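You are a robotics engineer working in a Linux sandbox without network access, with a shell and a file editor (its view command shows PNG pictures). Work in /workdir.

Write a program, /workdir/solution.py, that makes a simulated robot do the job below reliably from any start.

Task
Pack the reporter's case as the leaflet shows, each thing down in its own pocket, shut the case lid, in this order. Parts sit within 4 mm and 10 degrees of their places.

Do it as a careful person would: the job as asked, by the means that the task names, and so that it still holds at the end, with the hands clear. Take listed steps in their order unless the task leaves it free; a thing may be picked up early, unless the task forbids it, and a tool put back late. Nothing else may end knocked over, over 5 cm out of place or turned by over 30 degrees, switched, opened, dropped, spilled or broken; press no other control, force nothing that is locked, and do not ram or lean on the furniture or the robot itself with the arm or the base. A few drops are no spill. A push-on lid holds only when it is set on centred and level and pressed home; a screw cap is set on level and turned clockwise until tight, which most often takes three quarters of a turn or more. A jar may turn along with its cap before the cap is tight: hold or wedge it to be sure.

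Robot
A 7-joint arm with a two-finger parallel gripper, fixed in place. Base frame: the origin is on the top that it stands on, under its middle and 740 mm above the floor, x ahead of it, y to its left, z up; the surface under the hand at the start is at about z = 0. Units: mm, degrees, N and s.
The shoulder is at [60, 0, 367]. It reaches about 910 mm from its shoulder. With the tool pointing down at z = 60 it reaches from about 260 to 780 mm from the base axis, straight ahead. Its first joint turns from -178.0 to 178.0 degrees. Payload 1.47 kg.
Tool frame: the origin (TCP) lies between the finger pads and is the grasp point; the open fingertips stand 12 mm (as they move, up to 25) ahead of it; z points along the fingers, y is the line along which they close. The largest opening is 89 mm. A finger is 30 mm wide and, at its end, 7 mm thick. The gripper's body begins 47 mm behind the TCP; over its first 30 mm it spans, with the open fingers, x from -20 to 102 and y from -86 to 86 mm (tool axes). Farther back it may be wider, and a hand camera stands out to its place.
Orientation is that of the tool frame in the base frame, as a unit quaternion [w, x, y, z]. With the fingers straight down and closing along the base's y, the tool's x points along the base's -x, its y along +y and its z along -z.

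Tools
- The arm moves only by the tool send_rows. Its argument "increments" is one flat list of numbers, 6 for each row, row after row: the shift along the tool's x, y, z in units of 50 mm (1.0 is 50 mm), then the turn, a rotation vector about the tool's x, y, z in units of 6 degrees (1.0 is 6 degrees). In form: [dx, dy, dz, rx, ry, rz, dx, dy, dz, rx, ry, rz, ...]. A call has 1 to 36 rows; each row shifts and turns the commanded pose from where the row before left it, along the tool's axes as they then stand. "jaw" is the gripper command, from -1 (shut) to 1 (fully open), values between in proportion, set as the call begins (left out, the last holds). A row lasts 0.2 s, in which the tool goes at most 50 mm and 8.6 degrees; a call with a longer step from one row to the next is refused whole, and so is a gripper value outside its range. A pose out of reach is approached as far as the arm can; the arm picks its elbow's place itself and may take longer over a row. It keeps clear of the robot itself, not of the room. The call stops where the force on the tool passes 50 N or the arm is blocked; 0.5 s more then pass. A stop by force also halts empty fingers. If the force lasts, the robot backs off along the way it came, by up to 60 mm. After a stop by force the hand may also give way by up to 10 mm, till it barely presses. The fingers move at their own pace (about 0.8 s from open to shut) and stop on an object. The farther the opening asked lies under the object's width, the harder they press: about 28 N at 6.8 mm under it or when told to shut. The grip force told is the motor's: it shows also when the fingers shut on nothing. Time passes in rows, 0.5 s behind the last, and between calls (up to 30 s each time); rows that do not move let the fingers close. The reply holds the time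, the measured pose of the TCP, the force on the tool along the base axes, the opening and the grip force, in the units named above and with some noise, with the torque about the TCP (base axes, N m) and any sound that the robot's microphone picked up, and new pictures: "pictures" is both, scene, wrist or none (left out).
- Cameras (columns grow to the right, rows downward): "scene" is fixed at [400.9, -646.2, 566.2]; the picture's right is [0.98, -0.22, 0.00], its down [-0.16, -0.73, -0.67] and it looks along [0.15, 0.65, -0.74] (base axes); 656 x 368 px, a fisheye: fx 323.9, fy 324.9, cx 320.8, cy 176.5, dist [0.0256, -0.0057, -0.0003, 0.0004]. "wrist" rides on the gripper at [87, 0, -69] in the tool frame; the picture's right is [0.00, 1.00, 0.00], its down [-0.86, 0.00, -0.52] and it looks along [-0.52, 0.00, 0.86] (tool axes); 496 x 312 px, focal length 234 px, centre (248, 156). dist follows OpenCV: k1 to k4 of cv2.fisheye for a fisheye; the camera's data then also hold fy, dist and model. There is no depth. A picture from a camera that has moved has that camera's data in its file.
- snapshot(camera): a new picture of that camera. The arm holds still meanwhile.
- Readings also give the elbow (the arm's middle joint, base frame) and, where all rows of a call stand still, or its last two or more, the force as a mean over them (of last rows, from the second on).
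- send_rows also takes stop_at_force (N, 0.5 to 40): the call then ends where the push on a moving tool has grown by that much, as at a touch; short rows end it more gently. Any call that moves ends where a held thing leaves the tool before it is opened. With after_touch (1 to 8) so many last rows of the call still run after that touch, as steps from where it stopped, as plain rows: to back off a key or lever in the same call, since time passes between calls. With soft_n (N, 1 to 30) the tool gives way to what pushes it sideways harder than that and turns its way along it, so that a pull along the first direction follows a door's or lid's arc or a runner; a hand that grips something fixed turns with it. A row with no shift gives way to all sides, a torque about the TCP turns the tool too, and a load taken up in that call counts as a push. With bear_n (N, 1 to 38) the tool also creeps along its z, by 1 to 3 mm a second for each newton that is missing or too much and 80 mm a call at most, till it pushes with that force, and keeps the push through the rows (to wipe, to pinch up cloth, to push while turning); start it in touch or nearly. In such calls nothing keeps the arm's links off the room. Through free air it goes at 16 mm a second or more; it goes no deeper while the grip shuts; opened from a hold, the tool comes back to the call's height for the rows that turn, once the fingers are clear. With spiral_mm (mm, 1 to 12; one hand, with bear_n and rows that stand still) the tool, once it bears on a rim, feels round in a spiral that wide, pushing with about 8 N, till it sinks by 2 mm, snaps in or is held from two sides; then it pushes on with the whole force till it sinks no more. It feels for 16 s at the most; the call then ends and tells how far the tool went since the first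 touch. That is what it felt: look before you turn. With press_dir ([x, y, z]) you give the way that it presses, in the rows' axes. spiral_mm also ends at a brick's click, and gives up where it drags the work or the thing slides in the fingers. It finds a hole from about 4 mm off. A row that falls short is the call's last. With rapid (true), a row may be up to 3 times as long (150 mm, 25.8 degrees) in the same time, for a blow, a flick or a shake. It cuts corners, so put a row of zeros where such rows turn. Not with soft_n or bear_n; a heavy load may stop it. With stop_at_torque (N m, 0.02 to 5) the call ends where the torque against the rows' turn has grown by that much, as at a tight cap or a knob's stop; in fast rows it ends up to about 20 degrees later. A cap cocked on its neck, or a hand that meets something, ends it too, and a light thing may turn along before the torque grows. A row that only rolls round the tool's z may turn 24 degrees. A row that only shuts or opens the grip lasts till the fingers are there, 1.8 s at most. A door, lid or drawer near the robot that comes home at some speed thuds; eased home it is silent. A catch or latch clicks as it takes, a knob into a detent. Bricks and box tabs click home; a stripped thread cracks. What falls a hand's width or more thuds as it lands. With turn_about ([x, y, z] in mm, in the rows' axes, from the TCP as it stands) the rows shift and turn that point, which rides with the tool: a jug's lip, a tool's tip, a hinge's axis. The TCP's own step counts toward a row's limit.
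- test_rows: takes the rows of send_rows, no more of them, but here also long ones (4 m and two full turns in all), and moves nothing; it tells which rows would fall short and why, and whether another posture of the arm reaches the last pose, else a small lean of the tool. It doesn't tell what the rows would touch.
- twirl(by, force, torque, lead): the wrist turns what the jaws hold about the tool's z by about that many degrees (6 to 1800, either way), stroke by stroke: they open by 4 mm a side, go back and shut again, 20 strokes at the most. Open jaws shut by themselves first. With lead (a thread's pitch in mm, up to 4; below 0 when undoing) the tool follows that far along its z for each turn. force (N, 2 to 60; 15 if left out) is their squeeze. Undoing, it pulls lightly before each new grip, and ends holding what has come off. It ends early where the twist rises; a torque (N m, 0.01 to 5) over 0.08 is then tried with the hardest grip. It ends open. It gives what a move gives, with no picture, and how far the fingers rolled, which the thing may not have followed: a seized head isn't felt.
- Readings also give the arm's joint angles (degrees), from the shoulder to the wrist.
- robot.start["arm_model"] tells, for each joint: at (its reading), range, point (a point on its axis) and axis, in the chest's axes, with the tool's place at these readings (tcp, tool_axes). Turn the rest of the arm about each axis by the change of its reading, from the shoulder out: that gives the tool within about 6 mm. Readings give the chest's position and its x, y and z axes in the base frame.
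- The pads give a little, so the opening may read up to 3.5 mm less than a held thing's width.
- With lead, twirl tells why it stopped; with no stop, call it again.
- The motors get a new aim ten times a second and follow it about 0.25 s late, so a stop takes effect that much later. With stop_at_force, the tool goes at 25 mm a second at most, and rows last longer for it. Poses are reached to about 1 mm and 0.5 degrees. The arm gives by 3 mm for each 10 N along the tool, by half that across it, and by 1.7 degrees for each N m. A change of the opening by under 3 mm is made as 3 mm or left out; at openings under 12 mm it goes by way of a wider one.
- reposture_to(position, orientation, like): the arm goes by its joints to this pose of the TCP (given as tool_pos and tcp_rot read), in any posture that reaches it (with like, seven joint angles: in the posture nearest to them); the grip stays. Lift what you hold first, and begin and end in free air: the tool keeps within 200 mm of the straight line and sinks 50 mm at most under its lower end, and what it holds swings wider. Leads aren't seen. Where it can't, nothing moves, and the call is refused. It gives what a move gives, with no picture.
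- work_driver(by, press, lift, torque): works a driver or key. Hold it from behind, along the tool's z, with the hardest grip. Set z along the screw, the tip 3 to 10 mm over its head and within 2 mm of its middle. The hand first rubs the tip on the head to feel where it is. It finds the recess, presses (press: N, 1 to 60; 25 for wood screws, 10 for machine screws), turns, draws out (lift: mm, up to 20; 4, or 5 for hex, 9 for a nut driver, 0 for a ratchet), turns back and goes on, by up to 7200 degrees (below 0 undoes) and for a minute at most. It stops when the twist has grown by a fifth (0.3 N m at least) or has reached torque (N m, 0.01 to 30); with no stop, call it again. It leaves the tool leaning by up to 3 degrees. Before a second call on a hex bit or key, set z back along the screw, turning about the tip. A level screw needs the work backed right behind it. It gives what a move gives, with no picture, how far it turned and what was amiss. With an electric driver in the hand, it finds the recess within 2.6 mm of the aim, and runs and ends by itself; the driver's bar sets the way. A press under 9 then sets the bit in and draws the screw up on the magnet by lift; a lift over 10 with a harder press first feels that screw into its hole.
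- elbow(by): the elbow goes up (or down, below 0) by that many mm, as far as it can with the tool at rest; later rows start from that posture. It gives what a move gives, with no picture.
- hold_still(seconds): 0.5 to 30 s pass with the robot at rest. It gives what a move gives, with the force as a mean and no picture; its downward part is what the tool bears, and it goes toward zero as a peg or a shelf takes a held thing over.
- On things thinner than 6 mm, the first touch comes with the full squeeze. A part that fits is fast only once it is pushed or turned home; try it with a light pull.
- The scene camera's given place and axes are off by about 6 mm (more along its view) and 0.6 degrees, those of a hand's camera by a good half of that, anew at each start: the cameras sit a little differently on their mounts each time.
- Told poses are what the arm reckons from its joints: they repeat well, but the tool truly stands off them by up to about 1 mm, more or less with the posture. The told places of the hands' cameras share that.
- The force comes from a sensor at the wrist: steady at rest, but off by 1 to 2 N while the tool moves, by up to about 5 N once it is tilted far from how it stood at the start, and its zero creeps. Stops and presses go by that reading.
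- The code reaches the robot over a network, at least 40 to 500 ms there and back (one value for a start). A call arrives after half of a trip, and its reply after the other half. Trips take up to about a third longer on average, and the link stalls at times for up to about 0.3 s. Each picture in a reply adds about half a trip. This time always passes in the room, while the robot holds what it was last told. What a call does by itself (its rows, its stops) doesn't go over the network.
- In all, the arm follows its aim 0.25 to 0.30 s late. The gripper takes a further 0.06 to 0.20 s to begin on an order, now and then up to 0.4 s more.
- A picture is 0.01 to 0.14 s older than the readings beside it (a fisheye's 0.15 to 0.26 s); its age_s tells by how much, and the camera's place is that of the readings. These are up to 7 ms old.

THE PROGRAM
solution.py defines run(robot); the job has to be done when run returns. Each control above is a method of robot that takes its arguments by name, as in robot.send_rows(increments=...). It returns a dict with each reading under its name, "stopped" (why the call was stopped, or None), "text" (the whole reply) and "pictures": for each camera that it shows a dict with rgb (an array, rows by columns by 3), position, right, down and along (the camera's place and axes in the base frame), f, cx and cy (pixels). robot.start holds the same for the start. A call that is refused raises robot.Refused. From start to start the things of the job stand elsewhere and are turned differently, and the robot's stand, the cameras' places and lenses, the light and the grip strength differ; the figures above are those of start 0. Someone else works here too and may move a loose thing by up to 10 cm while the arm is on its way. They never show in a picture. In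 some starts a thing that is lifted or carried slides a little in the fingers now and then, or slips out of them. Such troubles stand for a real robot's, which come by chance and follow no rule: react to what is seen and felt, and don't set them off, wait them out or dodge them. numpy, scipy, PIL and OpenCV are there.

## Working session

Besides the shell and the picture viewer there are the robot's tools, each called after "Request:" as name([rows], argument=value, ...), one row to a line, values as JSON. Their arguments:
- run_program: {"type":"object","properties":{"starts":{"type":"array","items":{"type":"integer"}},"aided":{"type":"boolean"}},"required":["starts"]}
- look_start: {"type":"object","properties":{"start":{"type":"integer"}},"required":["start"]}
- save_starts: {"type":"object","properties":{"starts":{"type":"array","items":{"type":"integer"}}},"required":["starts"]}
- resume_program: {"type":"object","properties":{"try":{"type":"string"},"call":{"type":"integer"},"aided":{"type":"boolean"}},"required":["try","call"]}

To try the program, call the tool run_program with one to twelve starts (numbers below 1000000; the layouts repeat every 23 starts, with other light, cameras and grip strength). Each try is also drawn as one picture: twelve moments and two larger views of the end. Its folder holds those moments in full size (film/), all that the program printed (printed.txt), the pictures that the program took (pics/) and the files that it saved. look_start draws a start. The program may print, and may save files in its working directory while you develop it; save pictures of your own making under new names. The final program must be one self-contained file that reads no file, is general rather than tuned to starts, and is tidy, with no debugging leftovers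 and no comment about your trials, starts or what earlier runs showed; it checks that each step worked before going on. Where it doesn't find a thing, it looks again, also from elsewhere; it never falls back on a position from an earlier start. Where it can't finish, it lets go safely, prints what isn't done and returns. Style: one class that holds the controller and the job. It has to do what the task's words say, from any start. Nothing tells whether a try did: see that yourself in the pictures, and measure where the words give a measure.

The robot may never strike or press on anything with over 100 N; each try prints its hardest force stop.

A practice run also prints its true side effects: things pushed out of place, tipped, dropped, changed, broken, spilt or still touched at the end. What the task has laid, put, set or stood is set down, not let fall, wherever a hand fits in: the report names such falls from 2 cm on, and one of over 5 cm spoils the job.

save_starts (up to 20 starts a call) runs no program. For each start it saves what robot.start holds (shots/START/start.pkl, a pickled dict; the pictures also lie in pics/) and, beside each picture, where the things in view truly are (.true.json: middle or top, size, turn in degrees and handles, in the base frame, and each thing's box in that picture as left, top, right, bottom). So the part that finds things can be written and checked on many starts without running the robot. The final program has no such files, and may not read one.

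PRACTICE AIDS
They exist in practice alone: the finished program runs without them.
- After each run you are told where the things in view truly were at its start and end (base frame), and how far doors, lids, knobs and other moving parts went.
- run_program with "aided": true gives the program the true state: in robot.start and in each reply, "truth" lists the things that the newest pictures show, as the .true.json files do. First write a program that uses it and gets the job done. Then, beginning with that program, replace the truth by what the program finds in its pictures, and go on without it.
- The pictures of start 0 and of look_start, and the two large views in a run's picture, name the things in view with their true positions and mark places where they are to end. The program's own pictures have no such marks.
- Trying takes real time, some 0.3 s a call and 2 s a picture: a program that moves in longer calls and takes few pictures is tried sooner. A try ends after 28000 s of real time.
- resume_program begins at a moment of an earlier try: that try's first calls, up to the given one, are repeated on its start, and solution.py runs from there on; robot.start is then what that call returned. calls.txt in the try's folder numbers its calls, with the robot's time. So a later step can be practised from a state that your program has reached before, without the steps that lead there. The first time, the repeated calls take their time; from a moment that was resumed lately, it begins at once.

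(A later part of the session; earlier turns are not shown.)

```bash
cd /workdir && cat src/60_parts.py
```

```text
    # ------------------------------------------------------------------ matching parts to pictures

    @staticmethod
    def ramp(value, low, high):
        return np.clip((value - low) / (high - low), 0, 1)

    def tone(self, name, view):
        """How well each pixel matches a tone, from 0 to 1."""
        if name == "bare":
            return 1 - self.tone("green", view)
        if name not in view.tones:
            red, green, blue = np.moveaxis(view.image, -1, 0)
            bright = view.image.max(-1)
            vivid = np.ptp(view.image, axis=-1) / bright
            if name in HUES:
                hue, width = HUES[name]
                off = np.degrees(np.arctan2(np.sqrt(3) * (green - blue), 2 * red - green - blue)) - hue
                match = self.ramp(np.abs((off + 180) % 360 - 180), width, 0.6 * width)
                match *= self.ramp(vivid * np.clip(bright / 1.5, 1, 2), 0.15, 0.35)
                match = (np.maximum(match, self.ramp(bright, 0.8, 0.5)) if name == "core"
                         else match * self.ramp(bright, 0.2, 0.4))
            else:
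                match = self.ramp(vivid, 0.5, 0.3) * (self.ramp(bright, 1.1, 1.6) if name == "white" else 1)
            view.tones[name] = match.astype(np.float32)
        return view.tones[name]

    @staticmethod
    def profile(kind):
        width, _, length = SHAPES[kind][1]
        return np.array(PROFILES.get(kind, [(-length / 2, width / 2), (length / 2, width / 2)]), float)

    @lru_cache(maxsize=None)
    def wires(self, kind, spacing):
        """Points on a part's edges, each with its direction, the two faces there, a weight and a sense."""
        shape, size = SHAPES[kind]
        half, found = np.array(size) / 2, []

        def straight(start, end, *rest):
            length = norm(end - start)
            count = int(np.clip(round(length / spacing), 1, 40 / spacing))
            for place in (np.arange(count) + 0.5) / count * (length - 3) + 1.5:
                found.append((start + place * (end - start) / length, (end - start) / length, *rest))

        def circle(x, z, radius, faces, *rest):
            for bearing in np.linspace(0, 2 * np.pi, max(8, int(6 * radius / spacing)), endpoint=False):
                out = np.array([np.cos(bearing), np.sin(bearing), 0])
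                found.append(((x, 0, z) + radius * out, np.cross(UP, out), *[a * UP + b * out for a, b in faces], *rest))

        if shape == "box":
            for axis, one, other in product(range(3), (-1, 1), (-1, 1)):
                along, a, b = np.roll(np.eye(3), -axis, axis=0) * [[1], [one], [other]]
                for face, inward in ((a, b), (b, a)):
                    middle = (a + b) * half - BEVELS.get(kind, 1.2) * inward
                    straight(middle - along * half, middle + along * half, face, (a + b) / np.sqrt(2), 0, 0)
        else:
            knots = self.profile(kind)
            slopes = np.diff(np.vstack([knots[0] * (1, 0), knots, knots[-1] * (1, 0)]), axis=0)
            faces = slopes[:, ::-1] * (-1, 1) / norm(slopes, axis=1, keepdims=True)
            for (z, radius), below, above in zip(knots, faces, faces[1:]):
                circle(0, z, radius, (below, above), 0.6 * (below @ above < 0.2), 0)
        for start, end, width, sense in PANELS.get(kind, []):
            corners = np.c_[(start, end, end, start), (-width, -width, width, width), np.full(4, half[2])]
            for a, b in zip(corners, np.roll(corners, -1, axis=0)):
                straight(a, b, UP, UP, 3, sense)
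        for x, radius, sense in DISCS.get(kind, []):
            circle(x, half[2], radius, [(1, 0)] * 2, 2, sense)
        for z, sense in BANDS.get(kind, []):
            circle(0, z, half[0], [(0, 1)] * 2, 1.5, sense)
        return [np.array(column, float) for column in zip(*found)]

    def eyes(self, poses, view):
        """Where the camera is in each pose's frame."""
        return np.einsum("nij,ni->nj", poses[:, :3, :3], self.eye(view) - poses[:, :3, 3])

    def outline(self, kind, poses, view, spacing):
        """The edges that a view shows of a part at each pose: points, directions, weights and senses."""
        points, directions, one, other, weight, senses = self.wires(kind, spacing)
        eyes = self.eyes(poses, view)
        one, other = ((eyes @ face.T - (points * face).sum(1)) / norm(eyes, axis=1)[:, None] for face in (one, other))
        weights = [((one > 0) ^ (other > 0)) + weight * (np.minimum(one, other) > 0) * (one + other > 0.7)]
        points = [np.broadcast_to(points, (len(poses),) + points.shape)]
        if SHAPES[kind][0] == "round":
            heights, radii = self.profile(kind).T
            low, high = heights[radii > radii.max() - 1][[0, -1]]
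            away = np.hypot(eyes[:, 0], eyes[:, 1])
            count = int(np.clip((high - low) / spacing, 2, 70 / spacing))
            for side, z in product((-1, 1), np.linspace(low + 3, high - 3, count)):
                radius = np.interp(z, heights, radii)
                bearing = np.arctan2(eyes[:, 1], eyes[:, 0]) + side * np.arccos(radius / np.maximum(away, radius))
                points.append(np.c_[radius * np.cos(bearing), radius * np.sin(bearing), z + 0 * bearing][:, None])
                weights.append((away > 0.25 * np.abs(eyes[:, 2]) + radius)[:, None])
                directions, senses = np.vstack([directions, UP]), np.append(senses, 0)
        return np.concatenate(points, 1), directions, np.concatenate(weights, 1), senses

    @staticmethod
    def edge_maps(view):
        """For eight directions, how clearly an edge of that direction passes near each pixel."""
        if view.edges is None:
            dx, dy = (cv2.Sobel(view.image, -1, *order, scale=1 / 8) for order in ((1, 0), (0, 1)))
            whole = (dx ** 2 + dy ** 2).mean(2) + 1e-9
            maps = []
            for slant in np.arange(8) * np.pi / 8:
                part = ((dy * np.cos(slant) - dx * np.sin(slant)) ** 2).mean(2)
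                clear = (part / (part + (2 * view.faint) ** 2) * (part / whole) ** 2).astype(np.float32)
                maps.append(cv2.GaussianBlur(clear, (0, 0), 0.8))
            view.edges = np.array(maps)
        return view.edges

    def pixel_index(self, view, points):
        pixels = np.clip(np.rint(self.project(view, points)), 0, np.array(view.image.shape[1::-1]) - 1)
        return pixels[..., 1].astype(int), pixels[..., 0].astype(int)

    def fronted(self, kind, poses, view):
        """The poses, those of a round part turned about its axis till x points to the camera."""
        if SHAPES[kind][0] == "box":
            return poses
        eyes, turned = self.eyes(poses, view), poses.copy()
        turned[:, :3, :3] @= Rotation.from_rotvec(np.arctan2(eyes[:, 1:2], eyes[:, :1]) * UP).as_matrix()
        return turned

    def contrasts(self, marks, poses, view):
        """For each mark and pose: how much lighter its light points look, and how well its face shows."""
        eyes, light = self.eyes(poses, view), np.log(view.image.mean(2))
        for face, *points in marks:
            dark, bright = (light[self.pixel_index(view, self.carry(poses, some))] for some in points)
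            yield bright - dark, self.ramp(eyes @ face / norm(eyes, axis=1), 0.3, 0.8)

    def colour_match(self, kind, poses, view, solids=()):
        """How well the view's colours agree with the part at each pose, where no solid hides it, from 0 to 1."""
        poses, tones = self.fronted(kind, poses, view), 1.0
        for name, points in TONES[kind]:
            points = self.carry(poses, points)
            covered = self.hidden(self.eye(view), points.reshape(-1, 3), solids, 0).reshape(len(poses), -1)
            lit = np.exp(points[..., 2] / 2) if name == "white" else 1
            tones *= np.average(self.tone(name, view)[self.pixel_index(view, points)], 1, lit * (1.02 - covered))
        agreed, weight = 0.07 if kind in CONTRASTS else 0.1, 0.1
        for lighter, shown in self.contrasts(CONTRASTS.get(kind, []), poses, view):
            agreed, weight = agreed + shown * np.clip(lighter / 0.25, -1, 1).mean(1), weight + shown
        return tones * np.maximum(agreed / weight, 0)

    def rough_match(self, kind, poses, views, seen):
        """How well each of many poses agrees with the colours and edges in the views that see it."""
        total = np.zeros(len(poses))
        for view, clarity in zip(views, seen):
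            visible = clarity > 0
            if not visible.any():
                continue
            points, directions, weights, _ = self.outline(kind, poses[visible], view, 12)
            which, wire = np.nonzero(weights)
            owners = poses[visible][which]
            at = np.einsum("nij,nj->ni", owners[:, :3, :3], points[which, wire]) + owners[:, :3, 3]
            along = self.project(view, at + np.einsum("nij,nj->ni", owners[:, :3, :3], directions[wire]))
            along -= self.project(view, at)
            slant = np.rint(np.arctan2(along[:, 1], along[:, 0]) * 8 / np.pi).astype(int) % 8
            clear = self.edge_maps(view)[(slant, *self.pixel_index(view, at))] * weights[which, wire]
            edges = np.bincount(which, clear, len(weights)) / (weights.sum(1) + 1e-9)
            total[visible] += clarity[visible] * edges * (0.1 + 0.9 * self.colour_match(kind, poses[visible], view))
        return total / (np.sum(seen, axis=0) + 0.5)

    def edges_of(self, kind, pose, views, reach, solids):
        """For each view, the part's outline points in sight and the picture's edges next to them."""
        found = []
        for view in views:
            clarity = self.clarity(view, pose[:3, 3])
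            if not clarity:
                continue
            (points,), directions, (weights,), senses = self.outline(kind, pose[None], view, 2.5)
            seen = (weights > 0) & self.in_sight(view, self.carry(pose, points), solids)
            if seen.sum() < 4:
                continue
            points = points[seen]
            pixels = self.project(view, self.carry(pose, points))
            along = self.project(view, self.carry(pose, points + 0.1 * directions[seen])) - pixels
            across = along[:, ::-1] * (1, -1) / (norm(along, axis=1, keepdims=True) + 1e-9)
            offsets, strength = self.find_edges(view, pixels, across, reach, senses[seen])
            found.append(Record(view=view, points=points, across=across, offsets=offsets, weights=weights[seen],
                                edge=(pixels * across).sum(1) + offsets, trust=self.ramp(strength / view.faint, 0.6, 2.6),
                                share=clarity * weights[seen].sum() / weights.sum()))
        return found

    def fit_part(self, kind, pose, views, reaches, solids, freedom=np.eye(6), stiffness=0.3):
        """Moves a pose, within the freedom given, till the part's outline lies on the pictures' edges."""
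        def misses(change):
            moved = self.nudged(pose, change @ freedom)
            return np.concatenate([((self.project(f.view, self.carry(moved, f.points)) * f.across).sum(1) - f.edge)
                                   * np.sqrt(f.trust * f.weights) for f in found])

        for reach in reaches:
            found = self.edges_of(kind, pose, views, reach, solids)
            if found:
                pose = self.nudged(pose, self.descend(misses, len(freedom), 0.25 * reach, stiffness) @ freedom)
        return pose

    def match(self, kind, pose, views, solids, colour=0.9):
        """How well a part at this pose explains the views (0 to 1), and how much of it they show.

        The edges always count, the colours by the share given.
        """
        found = self.edges_of(kind, pose, views, 2, solids)
        shown = sum(f.share for f in found)
        scores = [np.average(f.trust * np.exp(-0.5 * (f.offsets / 1.1) ** 2), weights=f.weights)
                  * (1 - colour + colour * self.colour_match(kind, pose[None], f.view, solids)[0]) * f.share
                  for f in found]
        return sum(scores) / max(shown, 1e-9), shown

    # ------------------------------------------------------------------ finding the parts

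    def rests(self, kind):
        """The ways a part can rest on a level surface, as (turn, headings to try)."""
        shape, size = SHAPES[kind]
        if shape == "round":
            lying = (self.turn(y=90), range(0, 360, 3 if size[2] > 100 else 15))
            return [lying] if size[2] > 100 else [(np.eye(4), [0]), lying]
        if size[0] > 60:
            return ([(np.eye(4), range(0, 360, 6))] + [(self.turn(y=y), range(0, 360, 15)) for y in (90, -90)]
                    + [(self.turn(x=x), range(0, 360, 8)) for x in (90, -90)])
        if size[0] == size[1]:
            return [(np.eye(4), range(0, 360, 11)), (self.turn(x=90), range(0, 360, 12))]
        return [(turn, range(0, 180, 12)) for turn in (np.eye(4), self.turn(x=90), self.turn(y=90))]

    def half_height(self, kind, pose):
        shape, size = SHAPES[kind]
        lean = np.abs(pose[2, :3])
        return (lean @ size if shape == "box" else np.hypot(*lean[:2]) * size[0] + lean[2] * size[2]) / 2

    def foot(self, kind, pose):
        return pose[2, 3] - self.half_height(kind, pose)

    def levelled(self, kind, pose):
        """The pose turned on the spot into the nearest way of resting level."""
        up = pose[2, :3]
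        if SHAPES[kind][0] == "round" and abs(up[2]) < 0.7:
            level = up * (1, 1, 0) / norm(up[:2])
        else:
            level = np.eye(3)[np.abs(up).argmax()] * np.sign(up)
        axis = np.cross(level, up)
        return pose @ self.turn(*axis / (norm(axis) + 1e-12) * self.angle(level, up))

    def near(self, point, solids, within=150):
        return [solid for solid in solids if self.distance(solid, point) < within]

    def right_way_round(self, kind, pose, views):
        """Of the poses with the same outline, the one that the part's fine marks speak for."""
        if kind == "cell" and abs(pose[2, 2]) < 0.7:
            return self.shiny_end_first(pose, views)
        if kind not in FINE_MARKS:
            return pose @ self.turn(x=180) if kind == "tape" and pose[2, 2] < 0 else pose
        poses = np.array([pose @ self.turn(*half_turn) for half_turn in 180 * np.eye(4, 3, -1)])
        votes = 0.15 * poses[:, 2, 2]
        for view in views:
            if self.in_sight(view, pose[None, :3, 3], self.lid_solids())[0]:
                marks = list(self.contrasts(FINE_MARKS[kind], poses, view))
                votes += (sum(lighter.mean(1) * shown for lighter, shown in marks)
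                          / (sum(shown for _, shown in marks) + 0.5))
        return poses[votes.argmax()]

    def shiny_end_first(self, pose, views):
        """A lying cell's pose with its bare metal, which has hardly any outline, at the end that gleams."""
        poses = np.array([pose, pose @ self.shift(0, 0, 2 * SLEEVE_MIDDLE) @ self.turn(x=180)])
        votes = np.array([0.03, 0.0])
        for view in views:
            fronts = self.fronted("cell", poses, view)
            metal, eye = self.carry(fronts, BARE_METAL), self.eyes(fronts, view)[0]
            if self.in_sight(view, metal.mean(1), self.fixtures()).all():
                light = np.log(view.image.mean(2))[self.pixel_index(view, metal)].reshape(2, 3, -1)
                votes += np.median(light, axis=1).std(1) * self.ramp(eye[0] / norm(eye), 0.6, 0.9)
        self.dbg['votes'] = votes  # DEV
        return poses[votes.argmax()]

    def measure(self, kind, pose, views, solids, reaches=(4, 3, 2, 2)):
        """The part's pose from a guess. Where it rests level on a known surface, that is used too."""
        solids = self.near(pose[:3, 3], solids)
        pose = self.fit_part(kind, pose, views, reaches, solids)
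        score, shown = self.match(kind, pose, views, solids)
        level = self.levelled(kind, pose)
        foot = self.foot(kind, level)
        floors = [0, BOARD_TOP, RACK_TOP, FOAM_TOP, CRADLE_FLOOR if kind == "microphone" else BOARD_TOP]
        floors += [RACK_FLOOR] * len(self.near(np.append(pose[:2, 3], RACK_FLOOR), self.racks(), 0))
        floors += [pocket.floor for pocket in self.pockets if norm((self.seat(pocket) - pose)[:2, 3]) < 12]
        floor = min(floors, key=lambda height: abs(height - foot))
        if norm(self.turn_between(pose, level)) < 10 and abs(foot - floor) < 4:
            level[2, 3] += floor - foot
            level = self.fit_part(kind, level, views, (2, 2), solids, np.eye(6)[[0, 1, 5]])
            level_score = self.match(kind, level, views, solids)[0]
            if level_score > 0.85 * score:
                return Record(kind=kind, pose=level, score=max(score, level_score), shown=shown, level=True)
        return Record(kind=kind, pose=pose, score=score, shown=shown, level=False)

    def plausible(self, fit, but=None):
        """Whether a part could be there: resting on something, and neither in a rack nor in another part."""
        points = self.part_balls(fit.kind, fit.pose)[:, :3]
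        inner = (points + fit.pose[:3, 3]) / 2
        others = [self.body(thing.kind, thing.pose) for thing in self.things if thing is not but]
        in_rack = fit.level and abs(points[:, 2].min() - RACK_FLOOR) < 0.5 and SHAPES[fit.kind][1][1] < 20
        firm = self.ground() + ([] if in_rack and fit.pose[2, 2] > 0.9 else self.racks())
        return (all(self.distance(solid, inner).min() > 0 for solid in others + firm)
                and all(self.distance(solid, points).min() > -4 for solid in firm)
                and any(self.distance(solid, points).min() < 4 for solid in self.ground() + self.scenery(but)))

    def spots(self, area):
        """Places where a part may rest within an area (x from, x to, y from, y to) of the board frame."""
        x, y = (values.ravel() for values in np.meshgrid(np.arange(*area[:2], 2.5), np.arange(*area[2:], 2.5)))
        beyond = np.maximum(np.abs(x) - BOARD_SIZE[0] / 2, np.abs(y) - BOARD_SIZE[1] / 2)
        flat = self.carry(self.board, np.c_[x, y, 0 * x])
        rack = np.min([self.distance(solid, flat + 20 * UP) for solid in self.racks()], axis=0) < 0
        case = self.distance(self.case_solid(), flat + 20 * UP) < 0
        cradle = (np.abs(x - CRADLE[0][0][0]) < 4) & (y < -CASE_SIZE[1] / 2)
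        levels = ((beyond > -3, 0), ((beyond < 50) & ~rack & ~case, BOARD_TOP), (rack, RACK_FLOOR), (rack, RACK_TOP),
                  (cradle, CRADLE_FLOOR), (case, FOAM_TOP))
        spots = np.vstack([flat[where] + height * UP for where, height in levels])
        return spots[np.min([self.distance(solid, spots + 25 * UP) for solid in self.fixtures()], axis=0) > 0]

    def guesses(self, kind, spots, seen, views):
        """Poses worth a closer fit for a kind of part, the best first."""
        name, point = CUES[kind]
        cues = [self.tone(name, view) if name else self.edge_maps(view).mean(0) for view in views]
        cues = [cv2.GaussianBlur(cue, (0, 0), min(SHAPES[kind][1]) / 4.5) for cue in cues]
        patches = np.unique(spots // (30, 30, 1), axis=0, return_inverse=True)[1].ravel()
        poses, sights = [], []
        for turn, headings in self.rests(kind):
            anchor = turn[2, :3] * self.half_height(kind, turn) if point is None else point
            anchors = spots + UP * (self.half_height(kind, turn) + turn[2, :3] @ anchor)
            cue = sum(np.sqrt(cue[self.pixel_index(view, anchors)]) * visible
                      for cue, view, visible in zip(cues, views, seen)) / (seen.sum(0) + 0.5)
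            order = np.lexsort((-cue, patches))
            ranks = np.arange(len(order)) - np.searchsorted(patches[order], patches[order])
            leaders = order[ranks < max(30, 600 / len(headings))]
            count = 300 + 200 * self.missing(kind) if name in HUES else 2500
            best = leaders[np.argsort(-cue[leaders])[:count * max(1, 16 // len(headings))]]
            turns = np.array([self.board @ self.turn(z=heading) @ turn for heading in headings])
            some = np.repeat(turns, len(best), axis=0)
            some[:, :3, 3] = np.tile(anchors[best], (len(turns), 1)) - some[:, :3, :3] @ anchor
            visible = np.tile(seen[:, best], len(turns))
            tipped, index = self.tipped_over_edge(kind, some)
            some, visible = np.concatenate([some, tipped]), np.concatenate([visible, visible[:, index]], axis=1)
            colour = np.zeros(len(some))
            for view, sees in zip(views, visible):
                if sees.any():
                    colour[sees > 0] += self.colour_match(kind, some[sees > 0], view) * sees[sees > 0]
            best = np.argsort(-colour / (visible.sum(0) + 0.5))[:15000 if kind == "white wallet" else 4000]
            poses.append(some[best])
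            sights.append(visible[:, best])
        poses, sights = np.concatenate(poses), np.concatenate(sights, axis=1)
        scores = self.rough_match(kind, poses, views, sights)
        while scores.max() > 0.05:
            best = scores.argmax()
            pose = poses[best]
            steps = product(range(-8, 9, 2), range(-8, 9, 2), [0], [0], [0], (-3, 0, 3))
            around = np.array([self.nudged(pose, step) for step in steps])
            yield around[self.rough_match(kind, around, views, sights[:, [best] * len(around)]).argmax()]
            alike = poses[:, :3, 2] @ pose[:3, 2] > 0.9
            scores[norm((poses - pose)[:, :3, 3] * (1, 1, 2), axis=1) < 12 * alike] = 0

    def tipped_over_edge(self, kind, poses):
        """The upright poses near the board's edge, tilted as if they hung over it, and their indices."""
        size = SHAPES[kind][1]
        places = self.carry(inv(self.board), poses[:, :3, 3])
        tipped, indices = [poses[:0]], [np.zeros(0, int)]
        for axis, side, slope in product((0, 1), (-1, 1), (13, 26)):
            beyond = side * places[:, axis] - BOARD_SIZE[axis] / 2
            index = np.flatnonzero((beyond > -3) & (beyond < 25) & (poses[:, 2, 2] > 0.9) & (size[1] > 20))
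            some = self.turn(*np.cross(UP, side * self.board[:3, axis]) * slope) @ poses[index]
            some[:, :3, 3] = poses[index, :3, 3]
            some[:, 2, 3] = size[2] / 2 + 7
            tipped.append(some)
            indices.append(index)
        return np.concatenate(tipped), np.concatenate(indices)

    def missing(self, kind):
        return (sum(pocket.kind == kind for pocket in self.pockets)
                - sum(thing.kind == kind for thing in self.things))

    def detect(self, views, area, strictness=1.0):
        """Adds the missing parts that the views show within the area, the clearest matches first."""
        spots = self.spots(area)
        seen = np.array([self.in_sight(view, spots + 30 * UP, self.fixtures() + self.foam())
                         * self.clarity(view, spots + 30 * UP) for view in views])
        free, fits = seen.sum(0) > 1, []
        for thing in self.things:
            free &= self.distance(self.body(thing.kind, thing.pose), spots + 8 * UP) > 0
        for kind in filter(self.missing, SHAPES if free.any() else ()):
            guesses = list(islice(self.guesses(kind, spots[free], seen[:, free], views), 3 + 5 * self.missing(kind)))
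            guesses += [self.seat(pocket) for pocket in self.pockets if pocket.kind == kind and not pocket.thing]
            fits += [self.measure(kind, guess, views, self.scenery()) for guess in guesses]
        self.dbg.setdefault('fits', []).extend(fits)  # DEV
        for fit in sorted(fits, key=lambda fit: -fit.score * fit.shown / (fit.shown + 0.5)):
            if self.missing(fit.kind) and self.plausible(fit):
                score, shown = self.match(fit.kind, fit.pose, views, self.near(fit.pose[:3, 3], self.scenery()))
                fit.score = score  # DEV
                if score > strictness * CLEAR_MATCH.get(fit.kind, 0.35) and shown > 1:
                    self.things.append(Record(kind=fit.kind, pose=self.right_way_round(fit.kind, fit.pose, views),
                                              level=fit.level, views=list(views), pocket=None))
                    self.register(self.things[-1])
                    fit.used = self.things[-1]  # DEV
        for view in views:
            view.edges, view.tones = None, {}
```

```bash
cd /workdir && cat src/50_case.py src/70_plan.py
```

```text
    # ------------------------------------------------------------------ finding the case

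    def rims(self):
        """Points on the rims of the empty pockets and their outward normals, in the case frame."""
        points, normals = [np.zeros((0, 3))], [np.zeros((0, 3))]
        for pocket in self.pockets:
            shape, size = SHAPES[pocket.kind]
            if pocket.thing:
                continue
            if shape == "round" and max(size) < 60:
                rim, outward = np.array(ring(size[0] / 2 + 1, 0, 20)), ring(1, 0, 20)
            else:
                sides, count = ((size[1], max(size), 0), 12) if max(size) > 60 else (size, 6)
                outward = np.repeat([(1, 0, 0), (-1, 0, 0), (0, 1, 0), (0, -1, 0)], count, axis=0)
                along = outward[:, (1, 0, 2)] * np.tile(np.linspace(-1, 1, count) * (1 - 1 / count), 4)[:, None]
                rim = (outward + along) * (np.divide(sides, 2) + 1)
            points.append(rim + (pocket.x, pocket.y, FOAM_TOP))
            normals.append(outward)
        return np.vstack(points), np.vstack(normals)

    @staticmethod
    def orange(image):
        red, green, blue = np.moveaxis(image, -1, 0)
        return (red > 1.25 * green) & (green > 1.2 * blue) & (red > 0.6)

    def spot_case(self, view):
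        """The case's rough pose: where the pattern of dark pockets in an orange rim matches best."""
        pitch = 3.0
        ahead = np.arange(-450, 450, pitch)
        ray = view.told[:3, 2]
        middle = self.eye(view) - 0.6 * ray * self.eye(view)[2] / ray[2]
        grid = np.stack(np.meshgrid(middle[0] + ahead, middle[1] + ahead, FOAM_TOP), -1)[:, :, 0]
        pixels = self.project(view, grid)
        seen = ((pixels > 0) & (pixels < view.image.shape[1::-1])).all(2)
        plan = self.sample(view.image, pixels)
        light = np.log(plan.mean(2))
        dark = np.clip(ndimage.grey_closing(light, 11) - light, 0, 0.5) * seen
        orange = (self.orange(plan) & seen).astype(np.float32)
        cells = (np.arange(129) - 64) * pitch
        points = np.stack(np.meshgrid(cells, cells, 0.0), -1)[:, :, 0]
        inside = self.distance(self.solid(self.shift(*CASE_MIDDLE[:2], 0), CASE_SIZE[:2] + (999,)), points)
        holes = sum(self.distance(self.body(p.kind, self.shift(p.x, p.y, 0)), points) < 1
                    for p in self.pockets if p.kind in ("cell", "adaptor") or "wallet" in p.kind)
        patch = ndimage.binary_dilation(holes, iterations=3)
        holes = ((holes - holes[patch].mean()) * patch / holes.sum()).astype(np.float32)
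        rim, foam = np.abs(inside + 2) < 3, inside < -10
        frame = (rim / rim.sum() - 2 * foam / foam.sum()).astype(np.float32)
        best = (-np.inf, None)
        for yaw in range(0, 360, 3):
            spin = cv2.getRotationMatrix2D((64, 64), -yaw, 1)
            match = sum(weight * cv2.filter2D(image, -1, cv2.warpAffine(pattern, spin, (129, 129)),
                                              borderType=cv2.BORDER_CONSTANT)
                        for weight, image, pattern in ((5, dark, holes), (1, orange, frame)))
            at = np.unravel_index(match.argmax(), match.shape)
            if match[at] > best[0]:
                best = match[at], self.shift(*grid[at][:2], 0) @ self.turn(z=yaw)
        return best[1]

    def corrected(self, case, mount, change):
        """The case's pose changed by (x, y, heading), and the camera's mount by any six further values."""
        if len(change) > 3:
            mount = mount @ self.shift(*change[3:6]) @ self.turn(*change[6:])
        return self.nudged(case, (*change[:2], 0, 0, 0, change[2])), mount

    def fit_case(self, case, views, reaches, solids=(), unknowns=3):
        """Fits the case's pose, and with nine unknowns the camera's mount, to the rims in the views.

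        Returns both, the share of the rim points in sight that lie on an edge, and their number.
        """
        points, normals = self.rims()
        mount, share, count = self.mount, 0.0, 0

        def misses(change):
            pose, turned = self.corrected(case, mount, change)
            return np.concatenate([(self.project(view, self.carry(pose, rim), turned) * across).sum(1) - edge
                                   for view, rim, across, edge in found])

        for reach in reaches:
            found, total = [], 0
            for view in views:
                seen = self.in_sight(view, self.carry(case, points), list(solids))
                if not seen.any():
                    continue
                pixels = self.project(view, self.carry(case, points[seen]), mount)
                along = self.project(view, self.carry(case, (points + 0.1 * np.cross(UP, normals))[seen]), mount)
                across = (along - pixels)[:, ::-1] * (-1, 1) / norm(along - pixels, axis=1, keepdims=True)
                offsets, strength = self.find_edges(view, pixels, across, reach, 1)
                clear = strength > 0.025
                found.append((view, points[seen][clear], across[clear], ((pixels * across).sum(1) + offsets)[clear]))
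                total += seen.sum()
            if total < 12:
                return case, mount, 0.0, 0
            change = self.descend(misses, unknowns, 0.2 * reach, 0.05)
            count = int((np.abs(misses(change)) < 0.8).sum())
            share = count / total
            case, mount = self.corrected(case, mount, change)
        return case, mount, share, count

    def calibrate(self, views):
        """Finds the camera's true mount and the case's pose, which only together explain all views."""
        points, sightings = self.rims()[0], []
        for view in views:
            case, mount, share, _ = self.fit_case(self.spot_case(view), [view], (7, 6, 5, 4, 3, 2), unknowns=9)
            if share > 0.6:
                seen = points[self.in_sight(view, self.carry(case, points), [])]
                sightings.append((view, seen, self.project(view, self.carry(case, seen), mount)))
        if len(sightings) < 3:
            return False

        def misses(change):
            case, mount = self.corrected(self.case, self.mount, change)
            return np.concatenate([(self.project(view, self.carry(case, seen), mount) - pixels).ravel()
                                   for view, seen, pixels in sightings])

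        for scale in (20, 2):
            self.case, self.mount = self.corrected(self.case, self.mount, self.descend(misses, 9, scale, 0.05))
        self.case, self.mount, share, _ = self.fit_case(self.case, views, (3, 2, 2), unknowns=9)
        self.board, self.case_views = self.case, views
        self.say('case', self.case[:2, 3], self.turn_between(np.eye(4), self.case)[2], 'mount', self.mount[:3, 3], self.turn_between(np.eye(4), self.mount), share, len(sightings))  # DEV
        return share > 0.6

    def find_case(self):
        """Finds the case, looking round from high up if need be, and calibrates the camera on it."""
        self.set_jaws(0)
        view = self.first_view
        for bearing in (0, 45, -45, 90, -90, 135, -135):
            case, _, share, count = self.fit_case(self.spot_case(view), [view], (4, 3, 2, 2))
            if share > 0.4 and count > 100:
                self.case = self.board = case
                views = [view]
                for x, y, z, yaw in ((35, 70, 150, 75), (40, 0, 230, 0), (35, -70, 150, -75)):
                    if self.travel(case @ self.shift(x, y, z) @ self.turn(z=yaw) @ self.turn(x=180)):
                        views.append(self.look())
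                if self.calibrate(views):
                    return True
                self.glide(self.shift(0, 0, 400 - self.aim[2, 3]) @ self.aim)
            pose = (self.shift(*self.shoulder[:2], 400) @ self.turn(z=bearing) @ self.shift(480, 0, 0)
                    @ self.turn(x=180) @ self.turn(y=20))
            self.swing(pose, self.postures(pose[None]).joints[0])
            view = self.look()
        return False

    # ------------------------------------------------------------------ planning grasps

    @lru_cache(maxsize=None)
    def holds(self, kind):
        """The ways to hold a part: the tool's poses in the part's frame, the widths, and costs for a weak hold.

        A long box can also be held askew, by its edges, which is good enough to fetch it from far away.
        """
        shape, size = SHAPES[kind]
        tools, widths, costs = [], [], []
        yaws = [0] if size[0] == size[1] else [0, 180] if size[0] > 60 else [0, 90]
        for roll, yaw in product([0, 90] if size[0] > 60 else [0], yaws):
            frame = self.turn(x=roll) @ self.turn(z=yaw)
            length, width, height = np.abs(size @ frame[:3, :3]).round()
            x, z = np.meshgrid(np.arange(1 - length / 2, length / 2, 2.0) if shape == "box" else [0.0],
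                               np.arange(1 - height / 2, height / 2 - 0.5))
            face = np.c_[x.ravel(), np.zeros(x.size), z.ravel()]
            if shape == "round":
                face = face[np.interp(face[:, 2], *self.profile(kind).T) > width / 2 - 0.6]
            for pitch in np.arange(-180, 180, 7.5):
                turn = self.turn(y=pitch) @ self.turn(x=180)
                across, _, ahead = (face @ turn[:3, :3]).T
                for aside, depth in product(np.arange(-40, 41, 4), np.arange(-24, 16, 1.5)):
                    touch = self.ramp(np.abs(across - aside), 15, 10) * self.ramp(np.abs(depth - 15 - ahead), 15, 11)
                    extent = touch.sum() if shape == "round" else np.sqrt(2 * touch.sum())
                    if extent > 6:
                        lever = abs(touch @ face[:, np.argmax(size)]) / touch.sum() * (max(size) > 60)
                        costs.append(120 / extent + 0.15 * lever + 0.25 * abs(touch @ across / touch.sum() - aside))
                        tools.append(frame @ turn @ self.shift(aside, 0, depth - self.tip(width - 1.5)))
                        widths.append(width)
        tools, widths, costs = np.array(tools), np.array(widths), np.array(costs)
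        found, plain = [(tools, widths, costs)], widths == size[1]
        for roll in (-28, -21, -14, -7, 7, 14, 21, 28) if size[0] > 60 else ():
            width = 2 * self.half_height(kind, self.turn(x=90 - abs(roll)))
            found.append((self.turn(x=roll) @ tools[plain], np.full(plain.sum(), width), costs[plain] + 15 + abs(roll)))
        return [np.concatenate(column) for column in zip(*found)]

    def twins(self, kind, pose):
        """The poses in which the part fills the same space and looks the same."""
        shape, size = SHAPES[kind]
        if shape == "round":
            towards = pose[2, :2] if abs(pose[2, 2]) < 0.99 else self.case[:3, 0] @ pose[:3, :2]
            pose = pose @ self.turn(z=np.degrees(np.arctan2(towards[1], towards[0])))
        step = 10 if shape == "round" else 90 if size[0] == size[1] else 180 if size[0] < 60 else 360
        return np.array([pose @ self.turn(z=yaw) for yaw in range(0, 360, step)])

    def seat(self, pocket):
        """The pose of a part in its pocket: grille, dots and red button point along the case's y."""
        size = SHAPES[pocket.kind][1]
        turn = self.turn(x=-90) if size[2] > 100 else self.turn(z=90) if size[0] > 60 else np.eye(4)
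        return self.case @ self.shift(pocket.x, pocket.y, pocket.floor + self.half_height(pocket.kind, turn)) @ turn

    @staticmethod
    def lean_cost(cosine, steepest):
        lean = np.degrees(np.arccos(np.clip(cosine, -1, 1))) / steepest
        return np.where(lean < 1, 20 * lean ** 2 + 5 * lean, np.inf)

    def access(self, thing, poses, holds, opening, floors, steepest):
        """For each hold, the least cost of having the hand on the part at one of these poses, and which."""
        tools = (poses[None] @ holds[:, None]).reshape(-1, 4, 4)
        costs = self.lean_cost(-tools[:, 2, 2], steepest)
        obstacles = self.obstacles(but=thing)
        balls = self.hand_balls(opening)
        balls[balls[:, 3] > 7, 3] += 2

        def charge(cost_of):
            live = np.flatnonzero(np.isfinite(costs))
            if len(live):
                costs[live] += cost_of(tools[live])

        def tightness(room, least):
            return np.where(room > least, 25 / np.maximum(room, 0.1) - 25 / 8, np.inf)

        def reach(some):
            arm = self.postures(some)
            free = arm.usable & (self.arm_room(arm.forearms, obstacles) > 8)
            return np.where(free, 6 * self.ramp(arm.span, 610, 645) + 6 * self.ramp(arm.joints[:, 3], 150, 175)
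                            + 6 * self.ramp(arm.joints[:, 5], 25, 0), np.inf)

        def way_in(some):
            ways = [some @ self.shift(0, 0, -back) for back in (0, 20, APPROACH)] + [self.shift(0, 0, 45) @ some]
            return tightness(np.min([self.hand_room(way, balls, obstacles, 8.0) for way in ways], axis=0), 0.7)

        failures = sum(((tools[:, :3, :3] * barred[:3, :3]).sum((1, 2)) > 2.7)
                       & (norm(tools[:, :3, 3] - barred[:3, 3], axis=1) < 25) for barred in self.barred)
        costs += np.where(failures > 1, np.inf, 30 * failures)
        charge(lambda some: np.where(self.hand_room(some, self.finger_balls(opening - 6), floors) > 1.2, 0, np.inf))
        charge(lambda some: np.where(self.hand_room(some, balls, obstacles + floors, 1.0) > 0.7, 0, np.inf))
        charge(reach)
        charge(lambda some: 0.1 * reach(some @ self.shift(0, 0, -APPROACH)) + 0.1 * reach(self.shift(0, 0, 80) @ some))
        charge(way_in)
        costs = costs.reshape(len(holds), len(poses))
        return costs.min(1), costs.argmin(1)

    def plan(self, thing, targets, pocket=None):
        """The best hold for taking a thing to one of the target poses, or None."""
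        floors, steepest = self.ground(), 46 if pocket else 62
        if not len(targets):
            return None
        if thing is self.held:
            hold = inv(thing.grip)
            (cost,), (where,) = self.access(thing, targets, hold[None], thing.width + RELEASE,
                                            floors + self.foam(pocket), steepest + 8)
            return Record(hold=hold, target=targets[where], pocket=pocket) if cost < np.inf else None
        holds, widths, costs = self.holds(thing.kind)
        sources = self.twins(thing.kind, thing.pose)
        bounds = costs.copy()
        for poses, limit in ((sources, 62), (targets, steepest)):
            bounds += self.lean_cost((-poses[:, 2, :3] @ holds[:, :3, 2].T).max(0), limit)
        best = Record(cost=np.inf)
        for width in np.intersect1d(widths, SHAPES[thing.kind][1] if pocket else widths):
            order = [i for i in np.argsort(bounds) if widths[i] == width and bounds[i] < np.inf]
            size = 6000 // max(len(sources), len(targets))
            for batch in (np.array(order[first:first + size]) for first in range(0, len(order), size)):
                if bounds[batch[0]] > best.cost - 1:
                    break
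                put, where = self.access(thing, targets, holds[batch], width + RELEASE, floors + self.foam(pocket), steepest)
                batch, where, put = (values[put < np.inf] for values in (batch, where, put))
                for margin, penalty in ((10, 0), (5, 5)) if len(batch) else ():
                    take, which = self.access(thing, sources, holds[batch], width + margin,
                                              floors + self.foam(thing.pocket), 62)
                    total = costs[batch] + put + take + penalty
                    i = total.argmin()
                    if total[i] < best.cost:
                        best = Record(cost=total[i], hold=holds[batch[i]], width=width, opening=width + margin,
                                      source=sources[which[i]], target=targets[where[i]], pocket=pocket)
        return best if best.cost < np.inf else None

    def plan_to_pocket(self, thing, pocket):
        seat = self.seat(pocket)
        upright = thing.kind == "microphone" or thing.pose[2, 2] > 0.7 or thing is self.held
        return self.plan(thing, self.twins(thing.kind, seat), pocket) if upright else None

    def free_spots(self, thing, away):
        """A few places on the board for a thing, free and in easy reach, the best first."""
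        x, y = np.meshgrid(np.arange(-20, 131, 15.0), [side * y for side in (-1, 1) for y in range(190, 371, 15)])
        spots = self.carry(self.board, np.c_[x.ravel(), y.ravel(), np.full(x.size, BOARD_TOP)])
        room = np.min([self.distance(solid, spots + 10 * UP) for solid in self.scenery(but=thing)], axis=0)
        way, reach = (norm((spots - point)[:, :2], axis=1) for point in (thing.pose[:3, 3], self.shoulder))
        merit = (np.minimum(room, 45 + max(SHAPES[thing.kind][1]) / 3) - 0.03 * way - 100 * (way < away)
                 - 0.3 * np.maximum(np.abs(reach - 510) - 130, 0))
        for _ in range(4):
            spot = spots[merit.argmax()]
            merit[norm(spots - spot, axis=1) < 60] = -np.inf
            yield spot

    def poses_at(self, thing, spot, turn):
        """The poses, all round, in which a thing can rest at a spot on the board without touching another."""
        middle = self.shift(*spot + UP * self.half_height(thing.kind, turn))
        poses = np.array([middle @ self.turn(z=yaw) @ turn for yaw in range(0, 360, 15)])
        balls = self.part_balls(thing.kind, np.eye(4))
        feet = self.carry(inv(self.board) @ poses, 0.7 * balls[:, :3])[..., :2]
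        on_board = (np.abs(feet) < np.divide(BOARD_SIZE, 2)).all((1, 2))
        return poses[on_board & (self.hand_room(poses, balls, self.scenery(but=thing)) > 14)]

    def plan_to_board(self, thing, away=0.0):
        """A plan to set a thing down on the free board: upright, or else lying so that it can then be stood up."""
        upright, *lying = [turn for turn, _ in self.rests(thing.kind)]
        for spot in self.free_spots(thing, away):
            plan = self.plan(thing, self.poses_at(thing, spot, upright))
            if plan:
                return plan
        for spot, turn in product(self.free_spots(thing, max(away, 60)), lying):
            for pose in sorted(self.poses_at(thing, spot, turn), key=lambda pose: pose[:3, 2] @ spot)[:12:2]:
                plan = self.plan(thing, self.twins(thing.kind, pose))
                laid = Record(kind=thing.kind, pose=pose, pocket=None)
                if plan and self.plan(laid, self.poses_at(thing, spot, upright)):
                    return plan
        return None
```

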